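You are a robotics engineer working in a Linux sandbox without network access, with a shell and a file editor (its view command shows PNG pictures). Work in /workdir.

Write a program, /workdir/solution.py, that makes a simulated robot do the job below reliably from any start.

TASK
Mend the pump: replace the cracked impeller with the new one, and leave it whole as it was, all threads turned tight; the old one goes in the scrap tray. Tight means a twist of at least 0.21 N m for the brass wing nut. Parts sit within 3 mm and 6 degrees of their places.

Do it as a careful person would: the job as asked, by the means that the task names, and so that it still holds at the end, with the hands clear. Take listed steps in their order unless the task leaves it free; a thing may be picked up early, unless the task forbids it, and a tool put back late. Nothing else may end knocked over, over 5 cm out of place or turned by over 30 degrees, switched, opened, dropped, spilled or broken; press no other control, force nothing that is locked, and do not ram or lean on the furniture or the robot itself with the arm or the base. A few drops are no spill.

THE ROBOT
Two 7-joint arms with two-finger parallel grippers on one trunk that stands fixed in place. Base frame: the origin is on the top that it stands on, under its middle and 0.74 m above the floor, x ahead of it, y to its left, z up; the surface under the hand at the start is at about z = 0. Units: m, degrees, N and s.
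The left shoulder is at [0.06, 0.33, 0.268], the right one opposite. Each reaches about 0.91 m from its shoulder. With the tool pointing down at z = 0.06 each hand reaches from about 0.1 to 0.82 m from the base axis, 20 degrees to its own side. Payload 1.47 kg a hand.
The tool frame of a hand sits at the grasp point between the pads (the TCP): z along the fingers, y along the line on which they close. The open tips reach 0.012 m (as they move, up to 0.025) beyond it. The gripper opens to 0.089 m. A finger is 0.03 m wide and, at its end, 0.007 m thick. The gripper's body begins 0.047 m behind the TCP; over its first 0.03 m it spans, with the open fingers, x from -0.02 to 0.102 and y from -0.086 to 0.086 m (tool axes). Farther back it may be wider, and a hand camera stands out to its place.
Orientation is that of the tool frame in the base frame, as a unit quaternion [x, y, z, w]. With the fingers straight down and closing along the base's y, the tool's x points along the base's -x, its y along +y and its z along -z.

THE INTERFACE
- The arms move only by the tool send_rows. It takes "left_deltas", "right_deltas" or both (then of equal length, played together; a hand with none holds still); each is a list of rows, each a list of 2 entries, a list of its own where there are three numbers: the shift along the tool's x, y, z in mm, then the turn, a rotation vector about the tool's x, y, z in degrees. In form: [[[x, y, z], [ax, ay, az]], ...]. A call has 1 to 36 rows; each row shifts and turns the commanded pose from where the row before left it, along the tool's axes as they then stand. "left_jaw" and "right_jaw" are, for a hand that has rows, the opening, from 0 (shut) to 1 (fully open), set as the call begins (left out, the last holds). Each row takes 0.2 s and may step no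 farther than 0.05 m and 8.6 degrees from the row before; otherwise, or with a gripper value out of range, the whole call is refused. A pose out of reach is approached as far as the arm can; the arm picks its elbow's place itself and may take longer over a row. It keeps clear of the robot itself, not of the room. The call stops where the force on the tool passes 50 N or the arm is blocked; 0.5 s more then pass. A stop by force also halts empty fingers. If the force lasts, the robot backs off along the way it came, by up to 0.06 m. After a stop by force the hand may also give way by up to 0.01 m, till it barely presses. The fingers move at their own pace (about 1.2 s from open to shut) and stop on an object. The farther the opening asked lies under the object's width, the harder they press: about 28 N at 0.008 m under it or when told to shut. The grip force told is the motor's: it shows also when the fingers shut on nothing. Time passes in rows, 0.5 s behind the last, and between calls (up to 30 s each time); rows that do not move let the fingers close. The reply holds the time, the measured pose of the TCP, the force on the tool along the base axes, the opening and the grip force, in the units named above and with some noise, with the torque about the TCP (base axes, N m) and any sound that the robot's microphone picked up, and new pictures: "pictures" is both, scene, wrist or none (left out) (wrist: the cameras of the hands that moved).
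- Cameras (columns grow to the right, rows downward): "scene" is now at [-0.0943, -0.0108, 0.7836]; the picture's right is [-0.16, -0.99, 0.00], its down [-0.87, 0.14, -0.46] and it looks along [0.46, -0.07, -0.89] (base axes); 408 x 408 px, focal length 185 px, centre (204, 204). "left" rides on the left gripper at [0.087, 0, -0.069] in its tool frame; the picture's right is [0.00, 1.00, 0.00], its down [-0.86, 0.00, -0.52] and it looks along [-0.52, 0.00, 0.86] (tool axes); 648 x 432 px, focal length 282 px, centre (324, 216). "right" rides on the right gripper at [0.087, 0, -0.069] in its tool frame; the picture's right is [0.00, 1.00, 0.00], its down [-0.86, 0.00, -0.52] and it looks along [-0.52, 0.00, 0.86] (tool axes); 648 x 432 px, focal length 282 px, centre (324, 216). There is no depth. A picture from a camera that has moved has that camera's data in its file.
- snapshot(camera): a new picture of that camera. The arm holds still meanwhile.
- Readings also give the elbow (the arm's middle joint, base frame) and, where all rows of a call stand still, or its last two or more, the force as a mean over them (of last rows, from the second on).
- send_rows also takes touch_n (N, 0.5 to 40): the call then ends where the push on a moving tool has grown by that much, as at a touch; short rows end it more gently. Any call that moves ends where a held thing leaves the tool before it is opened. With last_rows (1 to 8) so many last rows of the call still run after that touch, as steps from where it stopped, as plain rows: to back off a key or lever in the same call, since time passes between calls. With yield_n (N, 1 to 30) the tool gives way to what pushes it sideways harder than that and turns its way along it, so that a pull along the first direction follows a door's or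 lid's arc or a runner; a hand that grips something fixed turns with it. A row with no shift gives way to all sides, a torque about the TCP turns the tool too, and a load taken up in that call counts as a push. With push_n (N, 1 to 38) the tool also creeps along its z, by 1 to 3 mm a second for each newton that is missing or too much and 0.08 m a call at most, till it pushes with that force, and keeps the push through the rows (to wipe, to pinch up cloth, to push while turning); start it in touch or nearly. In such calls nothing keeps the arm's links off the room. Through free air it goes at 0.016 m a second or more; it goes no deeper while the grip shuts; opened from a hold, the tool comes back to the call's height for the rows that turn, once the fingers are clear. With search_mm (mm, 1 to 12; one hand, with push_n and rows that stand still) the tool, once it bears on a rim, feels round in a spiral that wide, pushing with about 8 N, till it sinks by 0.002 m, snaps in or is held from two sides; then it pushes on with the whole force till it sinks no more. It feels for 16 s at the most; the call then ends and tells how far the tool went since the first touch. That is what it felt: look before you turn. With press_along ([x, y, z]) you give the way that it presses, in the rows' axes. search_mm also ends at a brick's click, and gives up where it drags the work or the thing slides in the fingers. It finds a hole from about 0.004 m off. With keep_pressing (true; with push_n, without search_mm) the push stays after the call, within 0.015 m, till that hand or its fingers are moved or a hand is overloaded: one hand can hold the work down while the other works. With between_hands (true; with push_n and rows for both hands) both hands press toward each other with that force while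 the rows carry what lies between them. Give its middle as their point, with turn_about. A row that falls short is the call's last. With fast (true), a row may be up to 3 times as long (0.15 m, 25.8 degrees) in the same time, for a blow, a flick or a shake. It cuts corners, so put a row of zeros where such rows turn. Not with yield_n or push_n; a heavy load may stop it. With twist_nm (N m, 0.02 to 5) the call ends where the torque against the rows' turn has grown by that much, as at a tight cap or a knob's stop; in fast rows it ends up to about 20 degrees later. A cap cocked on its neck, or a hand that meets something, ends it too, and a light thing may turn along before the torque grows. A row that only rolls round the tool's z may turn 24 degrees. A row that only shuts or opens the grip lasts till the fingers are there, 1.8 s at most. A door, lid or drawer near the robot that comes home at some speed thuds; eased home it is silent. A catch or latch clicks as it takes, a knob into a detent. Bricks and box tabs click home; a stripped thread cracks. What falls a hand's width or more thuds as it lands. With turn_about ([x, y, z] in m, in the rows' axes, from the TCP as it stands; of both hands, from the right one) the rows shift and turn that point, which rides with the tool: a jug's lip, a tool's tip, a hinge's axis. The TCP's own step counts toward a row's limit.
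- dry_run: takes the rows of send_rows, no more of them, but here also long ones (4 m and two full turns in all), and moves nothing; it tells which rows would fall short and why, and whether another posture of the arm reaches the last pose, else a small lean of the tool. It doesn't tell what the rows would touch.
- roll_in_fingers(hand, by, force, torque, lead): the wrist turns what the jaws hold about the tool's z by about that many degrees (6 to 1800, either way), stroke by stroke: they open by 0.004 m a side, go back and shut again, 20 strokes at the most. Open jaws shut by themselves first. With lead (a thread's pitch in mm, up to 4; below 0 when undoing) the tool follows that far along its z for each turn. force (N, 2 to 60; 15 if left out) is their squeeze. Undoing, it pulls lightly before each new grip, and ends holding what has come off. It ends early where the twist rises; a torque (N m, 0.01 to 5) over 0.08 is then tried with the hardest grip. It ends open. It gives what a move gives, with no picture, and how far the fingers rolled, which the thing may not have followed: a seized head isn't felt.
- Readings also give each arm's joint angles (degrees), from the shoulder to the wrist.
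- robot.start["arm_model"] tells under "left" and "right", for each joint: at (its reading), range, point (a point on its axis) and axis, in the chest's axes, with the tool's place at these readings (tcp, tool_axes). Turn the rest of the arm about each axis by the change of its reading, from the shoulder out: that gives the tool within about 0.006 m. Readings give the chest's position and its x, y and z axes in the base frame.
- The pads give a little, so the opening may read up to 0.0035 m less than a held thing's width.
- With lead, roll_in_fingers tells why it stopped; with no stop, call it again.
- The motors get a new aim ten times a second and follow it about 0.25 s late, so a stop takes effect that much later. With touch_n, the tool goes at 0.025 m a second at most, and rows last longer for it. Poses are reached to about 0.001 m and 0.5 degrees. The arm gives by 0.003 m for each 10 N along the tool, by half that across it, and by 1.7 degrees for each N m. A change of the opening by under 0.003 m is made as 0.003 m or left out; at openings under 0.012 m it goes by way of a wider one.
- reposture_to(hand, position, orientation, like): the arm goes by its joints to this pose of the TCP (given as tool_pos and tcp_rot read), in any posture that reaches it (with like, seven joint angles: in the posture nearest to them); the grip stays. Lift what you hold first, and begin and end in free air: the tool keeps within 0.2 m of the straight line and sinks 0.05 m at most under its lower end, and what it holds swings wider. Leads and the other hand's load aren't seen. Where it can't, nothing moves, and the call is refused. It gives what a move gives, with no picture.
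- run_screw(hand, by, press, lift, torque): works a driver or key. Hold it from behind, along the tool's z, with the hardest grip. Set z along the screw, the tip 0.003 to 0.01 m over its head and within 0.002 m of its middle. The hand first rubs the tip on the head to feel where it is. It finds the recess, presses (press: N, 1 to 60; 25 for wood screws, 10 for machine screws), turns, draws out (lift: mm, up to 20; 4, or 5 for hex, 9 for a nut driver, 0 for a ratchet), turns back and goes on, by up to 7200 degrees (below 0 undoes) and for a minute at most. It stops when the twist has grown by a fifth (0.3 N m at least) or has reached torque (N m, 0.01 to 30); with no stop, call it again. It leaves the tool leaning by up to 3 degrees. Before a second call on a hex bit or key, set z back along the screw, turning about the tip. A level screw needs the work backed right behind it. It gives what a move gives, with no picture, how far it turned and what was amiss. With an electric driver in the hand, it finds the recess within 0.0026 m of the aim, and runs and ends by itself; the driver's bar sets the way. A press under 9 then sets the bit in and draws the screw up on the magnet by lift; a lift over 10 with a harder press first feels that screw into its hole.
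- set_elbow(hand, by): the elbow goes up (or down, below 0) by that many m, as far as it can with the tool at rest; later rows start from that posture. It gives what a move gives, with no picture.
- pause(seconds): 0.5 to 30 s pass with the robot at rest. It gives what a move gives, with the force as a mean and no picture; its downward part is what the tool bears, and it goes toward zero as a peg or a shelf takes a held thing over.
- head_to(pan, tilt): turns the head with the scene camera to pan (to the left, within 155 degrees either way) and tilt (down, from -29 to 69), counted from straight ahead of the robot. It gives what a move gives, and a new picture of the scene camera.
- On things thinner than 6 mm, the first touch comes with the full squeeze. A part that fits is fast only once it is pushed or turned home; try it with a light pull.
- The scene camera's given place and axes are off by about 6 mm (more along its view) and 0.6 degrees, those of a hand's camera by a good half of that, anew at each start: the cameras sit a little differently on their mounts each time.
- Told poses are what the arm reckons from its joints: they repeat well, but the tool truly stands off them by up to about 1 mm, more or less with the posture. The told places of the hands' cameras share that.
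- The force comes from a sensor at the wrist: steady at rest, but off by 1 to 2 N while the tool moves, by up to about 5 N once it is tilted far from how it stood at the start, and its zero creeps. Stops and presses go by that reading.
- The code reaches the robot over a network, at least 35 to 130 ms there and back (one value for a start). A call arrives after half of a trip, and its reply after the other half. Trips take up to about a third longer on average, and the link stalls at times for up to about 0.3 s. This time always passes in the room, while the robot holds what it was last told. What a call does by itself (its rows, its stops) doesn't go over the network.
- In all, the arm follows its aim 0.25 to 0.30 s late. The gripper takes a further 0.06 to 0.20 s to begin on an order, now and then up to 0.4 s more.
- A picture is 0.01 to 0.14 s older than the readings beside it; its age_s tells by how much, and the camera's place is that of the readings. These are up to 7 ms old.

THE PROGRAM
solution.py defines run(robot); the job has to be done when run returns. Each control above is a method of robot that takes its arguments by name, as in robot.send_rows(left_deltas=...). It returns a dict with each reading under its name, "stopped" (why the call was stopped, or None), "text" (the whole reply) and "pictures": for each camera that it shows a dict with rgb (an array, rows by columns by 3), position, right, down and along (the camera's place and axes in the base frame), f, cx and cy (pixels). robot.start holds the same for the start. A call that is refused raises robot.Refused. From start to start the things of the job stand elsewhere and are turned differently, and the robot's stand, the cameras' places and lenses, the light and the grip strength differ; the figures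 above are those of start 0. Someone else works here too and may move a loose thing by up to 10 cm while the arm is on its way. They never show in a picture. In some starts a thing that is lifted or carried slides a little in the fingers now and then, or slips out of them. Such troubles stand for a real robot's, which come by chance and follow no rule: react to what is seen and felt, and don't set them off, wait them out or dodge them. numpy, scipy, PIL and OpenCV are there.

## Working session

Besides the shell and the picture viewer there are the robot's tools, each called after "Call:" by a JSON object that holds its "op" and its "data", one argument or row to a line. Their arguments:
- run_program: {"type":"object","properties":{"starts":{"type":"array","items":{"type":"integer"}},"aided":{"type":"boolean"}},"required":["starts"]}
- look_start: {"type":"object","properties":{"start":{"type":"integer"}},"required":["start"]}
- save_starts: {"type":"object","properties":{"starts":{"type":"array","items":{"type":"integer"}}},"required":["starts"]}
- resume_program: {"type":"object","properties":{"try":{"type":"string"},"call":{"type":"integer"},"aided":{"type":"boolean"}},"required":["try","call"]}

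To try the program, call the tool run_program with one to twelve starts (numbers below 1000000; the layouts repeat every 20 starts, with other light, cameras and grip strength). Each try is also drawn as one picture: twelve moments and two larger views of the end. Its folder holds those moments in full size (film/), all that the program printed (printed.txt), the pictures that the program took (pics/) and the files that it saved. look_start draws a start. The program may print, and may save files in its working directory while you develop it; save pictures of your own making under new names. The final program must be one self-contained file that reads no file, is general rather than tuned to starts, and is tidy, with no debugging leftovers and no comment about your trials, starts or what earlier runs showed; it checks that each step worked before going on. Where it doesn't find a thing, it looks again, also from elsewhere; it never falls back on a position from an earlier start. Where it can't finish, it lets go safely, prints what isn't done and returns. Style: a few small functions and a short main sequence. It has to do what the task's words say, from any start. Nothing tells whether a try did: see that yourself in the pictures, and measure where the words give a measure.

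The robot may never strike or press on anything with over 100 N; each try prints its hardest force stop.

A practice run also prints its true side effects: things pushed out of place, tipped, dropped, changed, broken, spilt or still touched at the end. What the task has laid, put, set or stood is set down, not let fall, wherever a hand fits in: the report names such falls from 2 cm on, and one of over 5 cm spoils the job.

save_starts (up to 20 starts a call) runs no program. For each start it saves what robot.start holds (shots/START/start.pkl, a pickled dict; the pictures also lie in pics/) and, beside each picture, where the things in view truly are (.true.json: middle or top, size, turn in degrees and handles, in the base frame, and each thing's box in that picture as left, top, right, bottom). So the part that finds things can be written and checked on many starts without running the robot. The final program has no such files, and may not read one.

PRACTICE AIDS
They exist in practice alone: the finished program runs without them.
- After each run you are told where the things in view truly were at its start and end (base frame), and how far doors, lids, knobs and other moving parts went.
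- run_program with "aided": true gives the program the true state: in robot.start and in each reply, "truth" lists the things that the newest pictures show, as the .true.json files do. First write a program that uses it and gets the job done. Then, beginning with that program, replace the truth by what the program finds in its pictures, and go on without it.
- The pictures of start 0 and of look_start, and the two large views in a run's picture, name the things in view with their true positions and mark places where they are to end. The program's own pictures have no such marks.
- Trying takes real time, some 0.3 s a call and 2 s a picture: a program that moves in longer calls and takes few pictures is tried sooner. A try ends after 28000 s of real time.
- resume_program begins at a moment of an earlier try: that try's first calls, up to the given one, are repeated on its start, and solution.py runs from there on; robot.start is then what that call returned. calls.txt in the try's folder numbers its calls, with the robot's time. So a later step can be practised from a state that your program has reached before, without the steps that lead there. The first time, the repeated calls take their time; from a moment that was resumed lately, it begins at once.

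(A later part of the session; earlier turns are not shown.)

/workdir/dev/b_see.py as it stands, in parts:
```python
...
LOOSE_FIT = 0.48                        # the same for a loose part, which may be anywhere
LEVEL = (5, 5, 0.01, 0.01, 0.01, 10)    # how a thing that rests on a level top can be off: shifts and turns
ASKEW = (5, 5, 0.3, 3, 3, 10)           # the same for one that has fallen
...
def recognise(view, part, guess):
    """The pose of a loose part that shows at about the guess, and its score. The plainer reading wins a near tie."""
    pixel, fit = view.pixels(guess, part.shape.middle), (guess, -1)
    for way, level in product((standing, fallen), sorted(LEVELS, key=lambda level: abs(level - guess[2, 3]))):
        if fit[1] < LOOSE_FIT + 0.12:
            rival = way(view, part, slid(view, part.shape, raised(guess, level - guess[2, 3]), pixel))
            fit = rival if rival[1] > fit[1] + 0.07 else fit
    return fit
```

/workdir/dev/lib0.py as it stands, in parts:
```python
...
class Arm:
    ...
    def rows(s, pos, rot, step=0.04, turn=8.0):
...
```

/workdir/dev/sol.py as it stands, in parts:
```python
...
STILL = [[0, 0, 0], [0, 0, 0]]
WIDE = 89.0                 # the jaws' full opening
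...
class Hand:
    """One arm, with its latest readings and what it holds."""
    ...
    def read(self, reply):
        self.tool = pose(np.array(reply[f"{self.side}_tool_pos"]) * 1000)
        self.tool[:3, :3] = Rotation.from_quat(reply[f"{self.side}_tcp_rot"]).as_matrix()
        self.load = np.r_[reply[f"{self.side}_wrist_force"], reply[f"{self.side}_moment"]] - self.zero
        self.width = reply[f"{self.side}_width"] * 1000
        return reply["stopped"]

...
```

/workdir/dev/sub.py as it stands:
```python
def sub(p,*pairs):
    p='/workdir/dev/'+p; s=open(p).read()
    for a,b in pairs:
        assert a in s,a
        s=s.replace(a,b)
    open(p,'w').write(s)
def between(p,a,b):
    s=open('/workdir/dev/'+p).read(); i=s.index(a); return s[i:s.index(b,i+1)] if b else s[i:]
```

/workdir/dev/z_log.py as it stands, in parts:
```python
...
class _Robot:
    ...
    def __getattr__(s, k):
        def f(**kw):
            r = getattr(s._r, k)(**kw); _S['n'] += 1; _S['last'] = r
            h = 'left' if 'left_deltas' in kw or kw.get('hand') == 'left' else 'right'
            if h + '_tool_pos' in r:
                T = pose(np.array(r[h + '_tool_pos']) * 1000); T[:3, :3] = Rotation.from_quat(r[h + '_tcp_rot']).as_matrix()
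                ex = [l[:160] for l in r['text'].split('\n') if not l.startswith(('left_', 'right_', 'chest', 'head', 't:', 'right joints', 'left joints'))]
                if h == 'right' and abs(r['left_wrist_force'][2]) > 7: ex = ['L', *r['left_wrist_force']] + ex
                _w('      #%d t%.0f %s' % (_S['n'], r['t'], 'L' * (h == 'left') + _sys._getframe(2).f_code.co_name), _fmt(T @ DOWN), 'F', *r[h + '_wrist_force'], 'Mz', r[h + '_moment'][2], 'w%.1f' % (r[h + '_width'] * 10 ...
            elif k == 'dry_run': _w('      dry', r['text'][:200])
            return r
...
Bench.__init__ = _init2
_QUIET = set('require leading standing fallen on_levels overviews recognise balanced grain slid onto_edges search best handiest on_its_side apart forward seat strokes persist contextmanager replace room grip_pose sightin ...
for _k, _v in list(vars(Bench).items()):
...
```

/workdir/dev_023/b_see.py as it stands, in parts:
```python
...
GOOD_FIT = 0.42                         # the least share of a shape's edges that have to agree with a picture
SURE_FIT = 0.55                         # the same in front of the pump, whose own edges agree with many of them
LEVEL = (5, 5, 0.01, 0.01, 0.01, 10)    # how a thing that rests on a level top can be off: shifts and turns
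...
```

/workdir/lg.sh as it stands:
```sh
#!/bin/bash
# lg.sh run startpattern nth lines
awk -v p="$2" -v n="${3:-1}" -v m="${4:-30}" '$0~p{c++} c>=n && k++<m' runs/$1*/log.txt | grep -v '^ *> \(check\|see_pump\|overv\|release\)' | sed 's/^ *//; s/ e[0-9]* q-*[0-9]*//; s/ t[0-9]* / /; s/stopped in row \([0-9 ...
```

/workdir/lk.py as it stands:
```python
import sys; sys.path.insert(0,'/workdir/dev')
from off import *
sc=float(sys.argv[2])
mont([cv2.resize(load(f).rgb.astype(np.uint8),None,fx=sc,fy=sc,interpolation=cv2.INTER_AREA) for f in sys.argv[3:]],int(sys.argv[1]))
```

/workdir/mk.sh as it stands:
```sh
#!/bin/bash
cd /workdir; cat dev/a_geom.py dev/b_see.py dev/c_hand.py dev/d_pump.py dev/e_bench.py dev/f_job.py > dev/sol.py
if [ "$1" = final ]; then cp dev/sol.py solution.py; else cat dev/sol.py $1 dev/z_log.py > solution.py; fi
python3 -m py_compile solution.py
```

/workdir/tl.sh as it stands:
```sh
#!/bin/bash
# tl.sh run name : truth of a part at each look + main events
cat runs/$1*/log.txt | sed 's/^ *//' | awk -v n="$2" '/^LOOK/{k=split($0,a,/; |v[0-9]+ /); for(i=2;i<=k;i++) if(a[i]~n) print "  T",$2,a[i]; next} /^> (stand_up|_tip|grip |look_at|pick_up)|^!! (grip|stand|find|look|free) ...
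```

```bash
cd /workdir && python3 - <<'E'
import sys; sys.path.insert(0,'dev')
from sub import *
sub('b_see.py',('LOOSE_FIT + 0.12','SURE_FIT'),
('''LEVEL = (5''','''SURE_FIT = 0.65                         # from here on no other reading is tried
LEVEL = (5'''))
E
sed -i 's/s\/ Mz \[-0-9.\]\*\/\/;/s\/ Mz [-0-9.]*\/\/; s\/stops so far[^N]*N\/\/;/' tl.sh; ./mk.sh dev/x9.py
```

```text
(no output)
```

Call:
{"op": "resume_program", "data": {
  "try": "027_start83",
  "call": 125,
  "aided": true
}}

```text
start 83: the program ran to its end; ended at 257 s after 35 calls; force stops 0; side effects: none; picture: runs/037_start83/film.png
truly, at the start (base frame, m): new impeller middle [0.224, -0.148, 0.023], turned -56.0 degrees; pump housing middle [0.295, 0.08, 0.106], turned -90.0 degrees; brass wing nut middle [0.295, 0.127, 0.129], turned -90.0 degrees; brass wing nut middle [0.295, 0.033, 0.129], turned -90.0 degrees; scrap tray top [0.344, -0.117, 0.013], turned 112.0 degrees; pump motor middle [0.295, 0.08, 0.071], turned -90.0 degrees; scrap tray middle [0.344, -0.117, 0.02], turned 112.0 degrees; drain pump leaflet middle [0.574, 0.088, 0.133], turned -90.0 degrees; green work board middle [0.315, 0.08, 0.005], turned -90.0 degrees
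truly, at the end (base frame, m): new impeller middle [0.224, -0.148, 0.023], turned -56.0 degrees; pump housing middle [0.295, 0.08, 0.106], turned -90.0 degrees; brass wing nut middle [0.295, 0.127, 0.129], turned -90.0 degrees; brass wing nut middle [0.294, 0.223, 0.02], turned -14.0 degrees; scrap tray top [0.344, -0.117, 0.013], turned 112.0 degrees; pump motor middle [0.295, 0.08, 0.071], turned -90.0 degrees; green work board middle [0.315, 0.08, 0.005], turned -90.0 degrees; yellow t-shirt middle [0.274, 0.614, 0.032], its own corners (two of the hem, then the upper outer ends) [[0.185, 0.606, 0.002], [0.259, 0.619, 0.001], [0.318, 0.516, 0.001], [0.215, 0.69, 0.001]], the middle of its top edge [0.361, 0.591, 0.002], 22% lying open; scrap tray middle [0.344, -0.117, 0.02], turned 112.0 degrees; drain pump leaflet middle [0.574, 0.088, 0.133], turned -90.0 degrees
True ~~~^^^^^^^^^^^^^^^^^^^^^^^^^^^^^^^^^^^^^^^^^^^^^^^^^^
  File "solution.py", line 1048, in _tip
    else: raise Exception('no tip pose')
          ^^^^^^^^^^^^^^^^^^^^^^^^^^^^^^
Exception: no tip pose
```

```bash
cd /workdir && ./tl.sh 037 'nut|new imp' | grep -v "129\]\|STOP.*force$\|t156.0>\| 5[0-9]\] " | cut -c1-90 | sed 's/brass wing //; s/ \. / /'
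```

```text
> pick_up #0 wing nut
  T v0003 new impeller [224, -148, 23] y-56 t0
  T v0003 nut [294, 224, 20] y-15 t0
> look_at #3 wing nut <291.8 221.5 9.0 y-13.2 t0.0>
> grip #7 wing nut
> look_at #18 wing nut <293.6 223.1 9.0 y-15.4 t0.0>
  T v0021 nut [294, 224, 20] y-14 t0
  T v0029 nut [294, 223, 20] y-14 t0
```

```bash
cd /workdir && cat > dev/x10.py <<'E'

_send = Hand.send
_R = dict(rng=None, n=0)
def _send2(self, rows, opening=None, **o):
    if _R['rng'] is None: _R['rng'] = np.random.default_rng(int(self.robot.start['pictures']['scene']['rgb'].sum()))
    rng = _R['rng']
    if self.held and opening is None and len(rows) > 3 and _R['n'] < 4 and rng.random() < 0.12:
        _R['n'] += 1; k = int(rng.integers(1, len(rows)))
        if self.read(self.robot.send_rows(right_deltas=rows[:k], **o)): return 'touch'
        print('DROP', self.held.name, (self.tool @ self.grasp)[:3, 3].round(), end=' ')
        self.robot.send_rows(right_deltas=rows[k:k + 2], right_jaw=(self.width + 9) / WIDE, **o)
        self.robot.send_rows(right_deltas=[STILL], right_jaw=0)
        return _send(self, [STILL])
    return _send(self, rows, opening, **o)
Hand.send = _send2
E
sed -i "s/_sys._getframe(2).f_code.co_name)/_sys._getframe(2 + (_sys._getframe(2).f_code.co_name == '_send2')).f_code.co_name)/; s/standing fallen on_levels/standing fallen upright/" dev/z_log.py; ./mk.sh dev/x10.py
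```

```text
(no output)
```

Call:
{"op": "run_program", "data": {
  "starts": [3,5,7,9,11,13],
  "aided": true
}}

```text
start 3: the program ran to its end; ended at 1041 s after 657 calls; force stops 0; side effects: none; picture: runs/038_start3/film.png
truly, at the start (base frame, m): new impeller middle [0.224, -0.148, 0.023], turned -56.0 degrees; pump housing middle [0.295, 0.08, 0.106], turned -90.0 degrees; brass wing nut middle [0.295, 0.127, 0.129], turned -90.0 degrees; brass wing nut middle [0.295, 0.033, 0.129], turned -90.0 degrees; scrap tray top [0.344, -0.117, 0.013], turned 112.0 degrees; drain pump leaflet middle [0.574, 0.088, 0.133], turned -90.0 degrees; pump motor middle [0.295, 0.08, 0.071], turned -90.0 degrees; scrap tray middle [0.344, -0.117, 0.02], turned 112.0 degrees; green work board middle [0.315, 0.08, 0.005], turned -90.0 degrees
truly, at the end (base frame, m): pump housing middle [0.296, 0.082, 0.106], turned -90.0 degrees; brass wing nut middle [0.297, 0.128, 0.129], turned -24.0 degrees; brass wing nut middle [0.296, 0.034, 0.129], turned -29.0 degrees; cracked impeller middle [0.343, -0.116, 0.027], turned -90.0 degrees; scrap tray top [0.345, -0.117, 0.013], turned 112.0 degrees; pump motor middle [0.296, 0.081, 0.071], turned -90.0 degrees; green work board middle [0.316, 0.08, 0.005], turned -90.0 degrees; scrap tray middle [0.345, -0.117, 0.02], turned 112.0 degrees; yellow t-shirt middle [0.274, 0.614, 0.032], its own corners (two of the hem, then the upper outer ends) [[0.185, 0.606, 0.002], [0.259, 0.619, 0.001], [0.318, 0.516, 0.001], [0.215, 0.69, 0.001]], the middle of its top edge [0.361, 0.591, 0.002], 22% lying open; drain pump leaflet middle [0.574, 0.088, 0.133], turned -90.0 degrees
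DROP new impeller [296.  80. 120.] Setback: the new impeller slipped out of the fingers
DROP wing nut [296.  33. 149.] Setback: the wing nut slipped out of the fingers
DROP wing nut [420.   8. 152.] Setback: the wing nut slipped out of the fingers
DROP wing nut [420.   8. 152.] Setback: the wing nut slipped out of the fingers
The pump is mended and the cracked impeller is in the scrap tray.

start 5: the program ran to its end; ended at 405 s after 231 calls; force stops 0; side effects: none; picture: runs/038_start5/film.png
truly, at the start (base frame, m): new impeller middle [0.197, -0.1, 0.023], turned -144.0 degrees; pump housing middle [0.295, 0.13, 0.106], turned -90.0 degrees; brass wing nut middle [0.295, 0.177, 0.129], turned -90.0 degrees; brass wing nut middle [0.295, 0.083, 0.129], turned -90.0 degrees; scrap tray top [0.327, -0.076, 0.013], turned 14.0 degrees; scrap tray middle [0.327, -0.076, 0.02], turned 14.0 degrees; drain pump leaflet middle [0.565, 0.13, 0.133], turned -90.0 degrees; pump motor middle [0.295, 0.13, 0.071], turned -90.0 degrees; green work board middle [0.315, 0.13, 0.005], turned -90.0 degrees
truly, at the end (base frame, m): new impeller middle [0.197, -0.1, 0.023], turned -144.0 degrees; pump housing middle [0.295, 0.13, 0.106], turned -90.0 degrees; brass wing nut middle [0.32, 0.27, 0.02], turned -8.0 degrees; brass wing nut middle [0.375, 0.022, 0.02], turned -15.0 degrees; scrap tray top [0.327, -0.076, 0.013], turned 14.0 degrees; pump motor middle [0.295, 0.13, 0.071], turned -90.0 degrees; green work board middle [0.315, 0.13, 0.005], turned -90.0 degrees; drain pump leaflet middle [0.565, 0.13, 0.133], turned -90.0 degrees; yellow t-shirt middle [0.274, 0.664, 0.032], its own corners (two of the hem, then the upper outer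 ends) [[0.185, 0.656, 0.002], [0.259, 0.669, 0.001], [0.318, 0.566, 0.001], [0.215, 0.74, 0.001]], the middle of its top edge [0.361, 0.641, 0.002], 22% lying open
DROP wing nut [320. 270. 106.] Setback: the wing nut slipped out of the fingers
Setback: a place is out of reach
Setback: a place is out of reach
Setback: a place is out of reach
Setback: a place is out of reach
Setback: a place is out of reach
Setback: a place is out of reach
Not done: take off the left wing nut; lift off the housing; put the cracked impeller in the tray; fit the new impeller; put the housing back; tighten the right wing nut; tighten the left wing nut; take the hand clear

start 7: the program ran to its end; ended at 1431 s after 858 calls; force stops 0; side effects: none; picture: runs/038_start7/film.png
truly, at the start (base frame, m): new impeller middle [0.252, -0.267, 0.023], turned -102.0 degrees; pump housing middle [0.295, -0.02, 0.106], turned -90.0 degrees; brass wing nut middle [0.295, 0.027, 0.129], turned -90.0 degrees; brass wing nut middle [0.295, -0.067, 0.129], turned -90.0 degrees; scrap tray top [0.367, -0.173, 0.013], turned 160.0 degrees; drain pump leaflet middle [0.573, -0.004, 0.133], turned -91.0 degrees; pump motor middle [0.295, -0.02, 0.071], turned -90.0 degrees; green work board middle [0.315, -0.02, 0.005], turned -90.0 degrees; scrap tray middle [0.367, -0.173, 0.02], turned 160.0 degrees
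truly, at the end (base frame, m): new impeller middle [0.296, -0.018, 0.092], turned 180.0 degrees; pump housing middle [0.296, -0.017, 0.106], turned -90.0 degrees; brass wing nut middle [0.229, -0.021, 0.02], turned 10.0 degrees; brass wing nut middle [0.296, -0.065, 0.129], turned -26.0 degrees; cracked impeller middle [0.365, -0.173, 0.027], turned -90.0 degrees; scrap tray top [0.369, -0.173, 0.013], turned 160.0 degrees; pump motor middle [0.296, -0.018, 0.071], turned -90.0 degrees; green work board middle [0.316, -0.019, 0.005], turned -90.0 degrees; scrap tray middle [0.369, -0.173, 0.02], turned 160.0 degrees; drain pump leaflet middle [0.573, -0.004, 0.133], turned -91.0 degrees; yellow t-shirt middle [0.274, 0.514, 0.032], its own corners (two of the hem, then the upper outer ends) [[0.185, 0.506, 0.002], [0.259, 0.519, 0.001], [0.318, 0.416, 0.001], [0.215, 0.59, 0.001]], the middle of its top edge [0.361, 0.491, 0.002], 22% lying open
DROP wing nut [ 245. -146.   12.] Setback: nothing bears the wing nut
DROP wing nut [225. -22. 205.] Setback: the wing nut slipped out of the fingers
DROP new impeller [ 278. -127.  152.] Setback: the new impeller slipped out of the fingers
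Setback: stopped in row 12 (right hand): the held thing left the tool; the commanded pose is now the measured one
Setback: the new impeller slipped out of the fingers
DROP new impeller [459.  33.  95.] Setback: the new impeller slipped out of the fingers
Setback: something is in the hand's way
Setback: something is in the hand's way
Setback: the wing nut is not to be seen
Setback: the wing nut is not to be seen
Setback: something is in the hand's way
Setback: the wing nut is not to be seen
Setback: something is in the hand's way
Not done: tighten the left wing nut; take the hand clear

start 9: the program ran to its end; ended at 1022 s after 624 calls; force stops 0; side effects: none; picture: runs/038_start9/film.png
truly, at the start (base frame, m): new impeller middle [0.236, -0.061, 0.023], turned 70.0 degrees; pump housing middle [0.345, 0.13, 0.106], turned -90.0 degrees; brass wing nut middle [0.345, 0.177, 0.129], turned -90.0 degrees; brass wing nut middle [0.345, 0.083, 0.129], turned -90.0 degrees; scrap tray top [0.382, -0.043, 0.013], turned -127.0 degrees; scrap tray middle [0.382, -0.043, 0.02], turned -127.0 degrees; pump motor middle [0.345, 0.13, 0.071], turned -90.0 degrees; green work board middle [0.365, 0.13, 0.005], turned -90.0 degrees; drain pump leaflet middle [0.615, 0.13, 0.133], turned -90.0 degrees
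truly, at the end (base frame, m): new impeller middle [0.347, 0.131, 0.092], turned -1.0 degrees; pump housing middle [0.348, 0.131, 0.106], turned -90.0 degrees; brass wing nut middle [0.347, 0.178, 0.129], turned -23.0 degrees; brass wing nut middle [0.347, 0.084, 0.129], turned -28.0 degrees; cracked impeller middle [0.381, -0.041, 0.027], turned -89.0 degrees; scrap tray top [0.383, -0.043, 0.013], turned -128.0 degrees; pump motor middle [0.347, 0.131, 0.071], turned -90.0 degrees; green work board middle [0.366, 0.13, 0.005], turned -90.0 degrees; scrap tray middle [0.383, -0.043, 0.02], turned -128.0 degrees; drain pump leaflet middle [0.615, 0.13, 0.133], turned -90.0 degrees; yellow t-shirt middle [0.324, 0.664, 0.032], its own corners (two of the hem, then the upper outer ends) [[0.235, 0.656, 0.002], [0.309, 0.669, 0.001], [0.368, 0.566, 0.001], [0.265, 0.74, 0.001]], the middle of its top edge [0.411, 0.641, 0.002], 22% lying open
DROP new impeller [345. 129. 120.] Setback: the new impeller slipped out of the fingers
The pump is mended and the cracked impeller is in the scrap tray.

start 11: the program ran to its end; ended at 870 s after 529 calls; force stops 0; side effects: none; picture: runs/038_start11/film.png
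truly, at the start (base frame, m): new impeller middle [0.253, -0.155, 0.023], turned -1.0 degrees; pump housing middle [0.345, 0.13, 0.106], turned -90.0 degrees; brass wing nut middle [0.345, 0.177, 0.129], turned -90.0 degrees; brass wing nut middle [0.345, 0.083, 0.129], turned -90.0 degrees; scrap tray top [0.42, -0.095, 0.013], turned -90.0 degrees; pump motor middle [0.345, 0.13, 0.071], turned -90.0 degrees; green work board middle [0.365, 0.13, 0.005], turned -90.0 degrees; scrap tray middle [0.42, -0.095, 0.02], turned -90.0 degrees; drain pump leaflet middle [0.621, 0.125, 0.133], turned -88.0 degrees
truly, at the end (base frame, m): pump housing middle [0.346, 0.127, 0.106], turned -90.0 degrees; brass wing nut middle [0.389, 0.006, 0.02], turned -16.0 degrees; brass wing nut middle [0.335, 0.216, 0.02], turned 37.0 degrees; cracked impeller middle [0.417, -0.094, 0.027], turned -79.0 degrees; scrap tray top [0.421, -0.095, 0.013], turned -90.0 degrees; pump motor middle [0.346, 0.128, 0.071], turned -90.0 degrees; green work board middle [0.366, 0.13, 0.005], turned -90.0 degrees; drain pump leaflet middle [0.621, 0.125, 0.133], turned -88.0 degrees; scrap tray middle [0.421, -0.095, 0.02], turned -90.0 degrees; yellow t-shirt middle [0.324, 0.664, 0.032], its own corners (two of the hem, then the upper outer ends) [[0.235, 0.656, 0.002], [0.309, 0.669, 0.001], [0.368, 0.566, 0.001], [0.265, 0.74, 0.001]], the middle of its top edge [0.411, 0.641, 0.002], 22% lying open
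DROP wing nut [316. 197. 152.] Setback: the wing nut slipped out of the fingers
Setback: a place is out of reach
DROP housing [298. -29. 123.] Setback: the housing slipped out of the fingers
Setback: something is in the hand's way
Setback: something is in the hand's way
Setback: something is in the hand's way
Setback: something is in the hand's way
Setback: something is in the hand's way
Setback: something is in the hand's way
Setback: something is in the hand's way
Not done: tighten the right wing nut; tighten the left wing nut; take the hand clear

start 13: the program ran to its end; ended at 1292 s after 811 calls; force stops 1, the hardest at 58 N; side effects: none; picture: runs/038_start13/film.png
truly, at the start (base frame, m): new impeller middle [0.32, -0.146, 0.023], turned -12.0 degrees; pump housing middle [0.345, 0.13, 0.106], turned -90.0 degrees; brass wing nut middle [0.345, 0.177, 0.129], turned -90.0 degrees; brass wing nut middle [0.345, 0.083, 0.129], turned -90.0 degrees; scrap tray top [0.404, -0.046, 0.013], turned 91.0 degrees; scrap tray middle [0.404, -0.046, 0.02], turned 91.0 degrees; pump motor middle [0.345, 0.13, 0.071], turned -90.0 degrees; green work board middle [0.365, 0.13, 0.005], turned -90.0 degrees; drain pump leaflet middle [0.615, 0.13, 0.133], turned -90.0 degrees
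truly, at the end (base frame, m): new impeller middle [0.347, 0.129, 0.092], turned -90.0 degrees; pump housing middle [0.347, 0.129, 0.106], turned -91.0 degrees; brass wing nut middle [0.347, 0.176, 0.129], turned -27.0 degrees; brass wing nut middle [0.346, 0.082, 0.129], turned -28.0 degrees; cracked impeller middle [0.408, -0.05, 0.027], turned -91.0 degrees; scrap tray top [0.416, -0.071, 0.013], turned 94.0 degrees; pump motor middle [0.347, 0.129, 0.071], turned -91.0 degrees; green work board middle [0.366, 0.13, 0.005], turned -90.0 degrees; scrap tray middle [0.416, -0.071, 0.02], turned 94.0 degrees; drain pump leaflet middle [0.615, 0.13, 0.133], turned -90.0 degrees; yellow t-shirt middle [0.324, 0.664, 0.032], its own corners (two of the hem, then the upper outer ends) [[0.235, 0.656, 0.002], [0.309, 0.669, 0.001], [0.368, 0.566, 0.001], [0.265, 0.74, 0.001]], the middle of its top edge [0.411, 0.641, 0.002], 22% lying open
DROP wing nut [301. 254. 142.] Setback: the wing nut slipped out of the fingers
DROP housing [345. 129.  98.] Setback: the housing slipped out of the fingers
DROP new impeller [326. -91. 152.] Setback: the new impeller slipped out of the fingers
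Setback: stopped in row 11 (right hand): the force on the tool passed its limit at 58 N (the readings are from after the stop); the commanded pose is now the measured one
The pump is mended and the cracked impeller is in the scrap tray.
```

```bash
cd /workdir && ./lg.sh 038_start5 '> free_hand' 1 8 170; echo; grep -n "passed its limit" -B14 -A6 runs/038_start13/log.txt | sed 's/^[0-9]*. *//; s/ e[0-9]* q-*[0-9]*//' | cut -c1-170 | grep -v "0\.[0-3][0-9])$"
```

```text
> free_hand #211 .
#212 jaws <319.9 269.7 124.1 y0.1 t0.1> F 0.0 -0.3 0.1 Mz -0.01 w14.1 g0
#213 feel <319.3 269.9 160.0 y0.1 t0.1> F -0.1 -0.7 0.1 Mz -0.02 w14.1 g0
#214 move <318.7 269.4 319.3 y-0.1 t0.2> F 0.1 -0.3 0.1 Mz -0.02 w14.1 g0 (row 6: the arm is stretched; short by 0.02 m and 0.0 degrees)
> free_hand #214 .
#215 jaws <318.7 269.4 319.2 y-0.1 t0.2> F 0.1 -0.4 0.0 Mz -0.01 w27.9 g0
#216 feel <318.0 267.9 322.4 y-0.1 t0.2> F 0.2 -0.3 0.1 Mz -0.02 w27.9 g0 (row 2: the arm is stretched; short by 0.005 m and 0.0 degrees)
#217 move <317.6 267.3 325.3 y-0.2 t0.4> F -0.1 -0.2 0.3 Mz -0.01 w27.9 g0 (row 1: the arm is stretched; short by 0.021 m and 0.0 degrees)

> free_places #429 . new impeller
> overview #429 .
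#430 t697 move <411.2 -84.8 176.4 y7.2 t0.1> F 0.1 -0.4 -0.1 Mz -0.02 w59.6 g0
#431 t700 move <286.5 49.9 275.6 y0.1 t0.6> F 0.2 -0.4 0.0 Mz -0.02 w88.8 g0
LOOK v0432 
= free_places (<257.6 33.0 9.0 y-0.2 t0.0>)
> grip_tipped #432 . new impeller
dry every row is in reach
> grip #433 . new impeller <414.1 -86.3 57.1 y-15.9 t146.0>
#434 t702 move <427.9 -89.9 176.1 y-15.9 t34.1> F 0.2 -0.6 0.3 Mz -0.04 w53.6 g0
#435 t707 feel <426.9 -89.3 78.0 y-15.7 t34.1> F -0.1 -0.8 -0.2 Mz -0.08 w53.6 g0
#436 t709 feel <413.9 -86.1 57.5 y-16.0 t34.0> F 0.3 -0.8 0.0 Mz -0.06 w53.6 g0
#437 t710 jaws <415.5 -86.0 59.4 y-16.1 t33.7> F 0.8 -1.3 4.0 Mz -0.04 w38.8 g28
dry every row is in reach
#439 t713 move <407.4 -83.2 66.8 y-19.0 t31.9> F -1.2 0.5 0.1 Mz -0.01 w38.8 g28 stops so far: 1, the hardest at 58 N stopped in row 11 (right hand): the force on the too
!! stand_up Trouble('stopped in row 11 (right hand): the force on the tool passed its limit at 58 N (the readings are from after the stop); the commanded pose is now the 
!! pick_up Trouble('stopped in row 11 (right hand): the force on the tool passed its limit at 58 N (the readings are from after the stop); the commanded pose is now the m
!! slip_on Trouble('stopped in row 11 (right hand): the force on the tool passed its limit at 58 N (the readings are from after the stop); the commanded pose is now the m
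!! fit_impeller Trouble('stopped in row 11 (right hand): the force on the tool passed its limit at 58 N (the readings are from after the stop); the commanded pose is now 
> free_hand #439 .
#440 t716 feel <408.4 -83.9 100.2 y-19.5 t32.3> F 0.0 -0.3 0.0 Mz 0.0 w38.8 g28 stops so far: 1, the hardest at 58 N
> set_down #440 . <411.3 -85.5 35.9 y-25.6 t117.9>
#441 t718 move <415.2 -85.5 100.2 y-16.1 t33.7> F 0.1 -0.5 0.0 Mz -0.04 w38.8 g28 stops so far: 1, the hardest at 58 N
#442 t719 feel <415.4 -87.1 94.6 y-16.1 t33.6> F -0.3 -0.7 0.3 Mz -0.08 w38.8 g28 stops so far: 1, the hardest at 58 N
LOOK v0443 new impeller [425, -89, 62] y-134 t119; cracked impeller [407, -43, 27] y-93 t0; scrap tray [410, -63, 20] y93 t0
```

```bash
cd /workdir && ./tl.sh 038_start11 nut | tail -32 | cut -c1-100; echo; ./tl.sh 038_start7 nut | tail -52 | cut -c1-100
```

```text
#445 feel <334.8 212.2 135.2 y-144.1 t0.1> F 0.2 0.2 0.9 w31.2 g1 STOP9 force
!! grip Trouble("something is in the hand's way")
> pick_up #451 . wing nut
> look_at #451 . wing nut <334.0 212.7 0.0 y35.9 t0.0>
> grip #455 . wing nut
#458 feel <341.2 218.0 72.7 y-143.4 t4.3> F 0.2 1.9 0.9 w30.7 g0 STOP22 force
!! grip Trouble("something is in the hand's way")
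> pick_up #464 . wing nut
> look_at #464 . wing nut <335.6 217.3 13.1 y36.4 t4.3>
> grip #468 . wing nut
#471 feel <337.5 218.7 85.9 y-143.5 t0.3> F 1.6 4.9 -0.9 w30.5 g0 STOP20 force
!! grip Trouble("something is in the hand's way")
> pick_up #479 . wing nut
> look_at #479 . wing nut <336.3 217.0 13.0 y36.2 t0.0>
> grip #483 . wing nut
#486 feel <336.1 217.8 93.1 y-144.7 t0.5> F 0.1 1.3 -1.0 w30.7 g0 STOP18 force
!! grip Trouble("something is in the hand's way")
> pick_up #492 . wing nut
> look_at #492 . wing nut <336.2 216.8 13.0 y35.4 t0.0>
> grip #496 . wing nut
#499 feel <336.7 218.6 85.7 y-142.7 t0.3> F 0.1 0.0 0.5 w30.5 g0 STOP20 force
!! grip Trouble("something is in the hand's way")
> pick_up #505 . wing nut
> look_at #505 . wing nut <336.8 216.9 13.0 y37.2 t0.0>
> grip #509 . wing nut
#512 feel <337.6 218.4 85.4 y-144.6 t0.3> F 1.6 1.4 0.1 w30.7 g0 STOP20 force
!! grip Trouble("something is in the hand's way")
> pick_up #518 . wing nut
> look_at #518 . wing nut <336.3 217.1 13.0 y35.5 t0.0>
> grip #522 . wing nut
#525 feel <338.1 217.5 85.2 y-144.1 t0.2> F 1.9 4.3 -0.4 w30.5 g0 STOP20 force
!! grip Trouble("something is in the hand's way")

#642 feel <229.6 -19.4 59.2 y9.9 t0.2> F -0.7 0.9 1.3 w30.8 g0 STOP3 force
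!! grip Trouble("something is in the hand's way")
> pick_up #648 . wing nut
> look_at #648 . wing nut <229.6 -19.8 9.0 y9.6 t0.0>
> look_at #655 . wing nut <229.5 -19.2 8.9 y11.6 t0.1>
> look_at #659 . wing nut <229.3 -18.9 9.0 y12.0 t2.1>
> look_at #665 . wing nut <229.3 -19.3 8.9 y10.1 t0.1>
> look_at #669 . wing nut <228.9 -20.1 9.0 y9.6 t3.6>
> look_at #675 . wing nut <229.4 -19.3 8.9 y10.1 t0.1>
> look_at #679 . wing nut <375.6 32.1 9.1 y-11.9 t0.1>
> look_at #684 . wing nut <229.5 -18.9 9.0 y9.6 t2.2>
> look_at #689 . wing nut <368.9 27.7 23.0 y-65.7 t127.7>
> look_at #697 . wing nut <229.9 -18.9 8.9 y8.4 t0.1>
> look_at #701 . wing nut <229.6 -18.1 9.0 y9.1 t4.1>
!! find Trouble('the wing nut is not to be seen')
> pick_up #710 . wing nut
> look_at #710 . wing nut <229.6 -19.8 9.0 y9.6 t0.0>
> look_at #717 . wing nut <229.4 -19.0 8.9 y11.7 t0.1>
> look_at #721 . wing nut <229.2 -18.7 9.0 y12.1 t1.4>
> look_at #727 . wing nut <229.3 -19.7 8.9 y10.0 t0.1>
> look_at #731 . wing nut <229.1 -20.0 9.0 y8.5 t1.9>
> look_at #737 . wing nut <229.6 -19.1 8.9 y9.4 t0.1>
> look_at #741 . wing nut <364.0 21.3 9.1 y9.6 t0.1>
> look_at #746 . wing nut <229.6 -18.8 9.0 y9.4 t2.1>
> look_at #751 . wing nut <375.3 11.8 17.4 y-175.2 t88.2>
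> look_at #759 . wing nut <230.0 -18.8 8.9 y7.2 t0.1>
> look_at #763 . wing nut <229.7 -17.7 9.0 y9.6 t4.9>
!! find Trouble('the wing nut is not to be seen')
> pick_up #772 . wing nut
> look_at #772 . wing nut <229.6 -19.8 9.0 y9.6 t0.0>
> grip #776 . wing nut
#780 feel <229.1 -19.5 58.6 y10.2 t0.3> F -0.1 0.6 0.8 w30.8 g0 STOP3 force
!! grip Trouble("something is in the hand's way")
  T v0786 brass wing nut [229, -21, 20] y10 t0
> pick_up #786 . wing nut
> look_at #786 . wing nut <229.5 -19.7 9.0 y10.2 t0.0>
> look_at #793 . wing nut <229.3 -19.4 8.9 y11.1 t0.1>
> look_at #797 . wing nut <229.0 -18.9 9.0 y11.5 t2.2>
> look_at #803 . wing nut <229.3 -19.3 8.9 y10.1 t0.1>
> look_at #807 . wing nut <229.3 -19.5 8.9 y10.4 t0.8>
> look_at #813 . wing nut <229.6 -18.9 8.9 y8.4 t0.1>
> look_at #817 . wing nut <364.4 20.8 9.1 y2.8 t0.1>
> look_at #822 . wing nut <229.3 -18.7 9.0 y9.6 t2.6>
> look_at #827 . wing nut <366.8 28.5 22.9 y-64.6 t126.7>
> look_at #835 . wing nut <230.1 -18.5 8.9 y12.7 t0.1>
> look_at #839 . wing nut <229.9 -18.3 9.0 y5.8 t3.9>
!! find Trouble('the wing nut is not to be seen')
> pick_up #848 . wing nut
> look_at #848 . wing nut <229.5 -19.7 9.0 y10.2 t0.0>
> grip #852 . wing nut
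#856 feel <229.4 -19.1 58.8 y10.3 t0.3> F -0.5 0.1 0.9 w30.8 g0 STOP3 force
!! grip Trouble("something is in the hand's way")
```

```bash
cd /workdir && ls runs/038_start7/v06[3-6]*.pkl runs/038_start11/v04[3-8]*.pkl | tr '\n' ' '; ./lg.sh 038_start7 '> pick_up #648' 1 16 150; python3 lk.py 2 0.8 runs/038_start7/v06{38,52}.pkl runs/038_start11/v04{55,83}.pkl && echo ok
```

```text
runs/038_start11/v0437.pkl runs/038_start11/v0441.pkl runs/038_start11/v0451.pkl runs/038_start11/v0455.pkl runs/038_start11/v0464.pkl runs/038_start11/v0468.pkl runs/038_start11/v0479.pkl runs/038_start11/v0483.pkl runs/038_start7/v0634.pkl runs/038_start7/v0638.pkl runs/038_start7/v0648.pkl runs/038_start7/v0652.pkl runs/038_start7/v0655.pkl runs/038_start7/v0659.pkl runs/038_start7/v0662.pkl runs/038_start7/v0665.pkl runs/038_start7/v0669.pkl > pick_up #648 . wing nut
> find #648 . wing nut
> look_at #648 . wing nut <229.6 -19.8 9.0 y9.6 t0.0>
dry every row is in reach
#650 move <228.6 -19.3 177.1 y-170.1 t0.1> F 0.3 0.3 0.5 Mz 0.02 w59.8 g0
#651 feel <229.9 -19.8 170.2 y-170.2 t0.2> F 0.3 0.1 0.9 Mz 0.03 w59.8 g0
LOOK v0652 
= locate ['NUT'] 12 <233.0 -1.5 9.0 y24.6 t0.0> -> (<244.4 -10.2 9.0 y-9.4 t0.0>, 0.38)
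= locate ['NUT'] 12 <232.8 -1.8 13.0 y24.6 t0.0> -> (<246.1 -10.2 13.0 y-9.1 t0.0>, 0.34)
= locate ['NUT'] 12 <244.7 -8.9 0.0 y-5.4 t0.0> -> (<242.0 -10.1 -0.0 y-10.0 t0.0>, 0.35)
= locate ['NUT'] 12 <252.8 -8.6 29.0 y-5.4 t0.0> -> (<251.2 -9.6 29.0 y-7.6 t0.0>, 0.33)
= locate ['NUT'] 24 <214.4 -21.5 22.8 y-90.0 t127.0> -> (<242.4 -29.8 22.7 y-76.5 t125.4>, 0.44)
= locate ['NUT'] 24 <216.9 -25.9 26.8 y-75.0 t127.0> -> (<218.2 -24.2 26.3 y-78.8 t122.0>, 0.41)
= locate ['NUT'] 24 <210.8 -22.2 13.8 y-90.0 t127.0> -> (<239.7 -27.6 13.5 y-105.4 t124.1>, 0.42)
= locate ['NUT'] 24 <231.7 -6.2 37.5 y-45.0 t90.0> -> (<233.8 -6.0 37.5 y-88.5 t89.7>, 0.45)
ok
```

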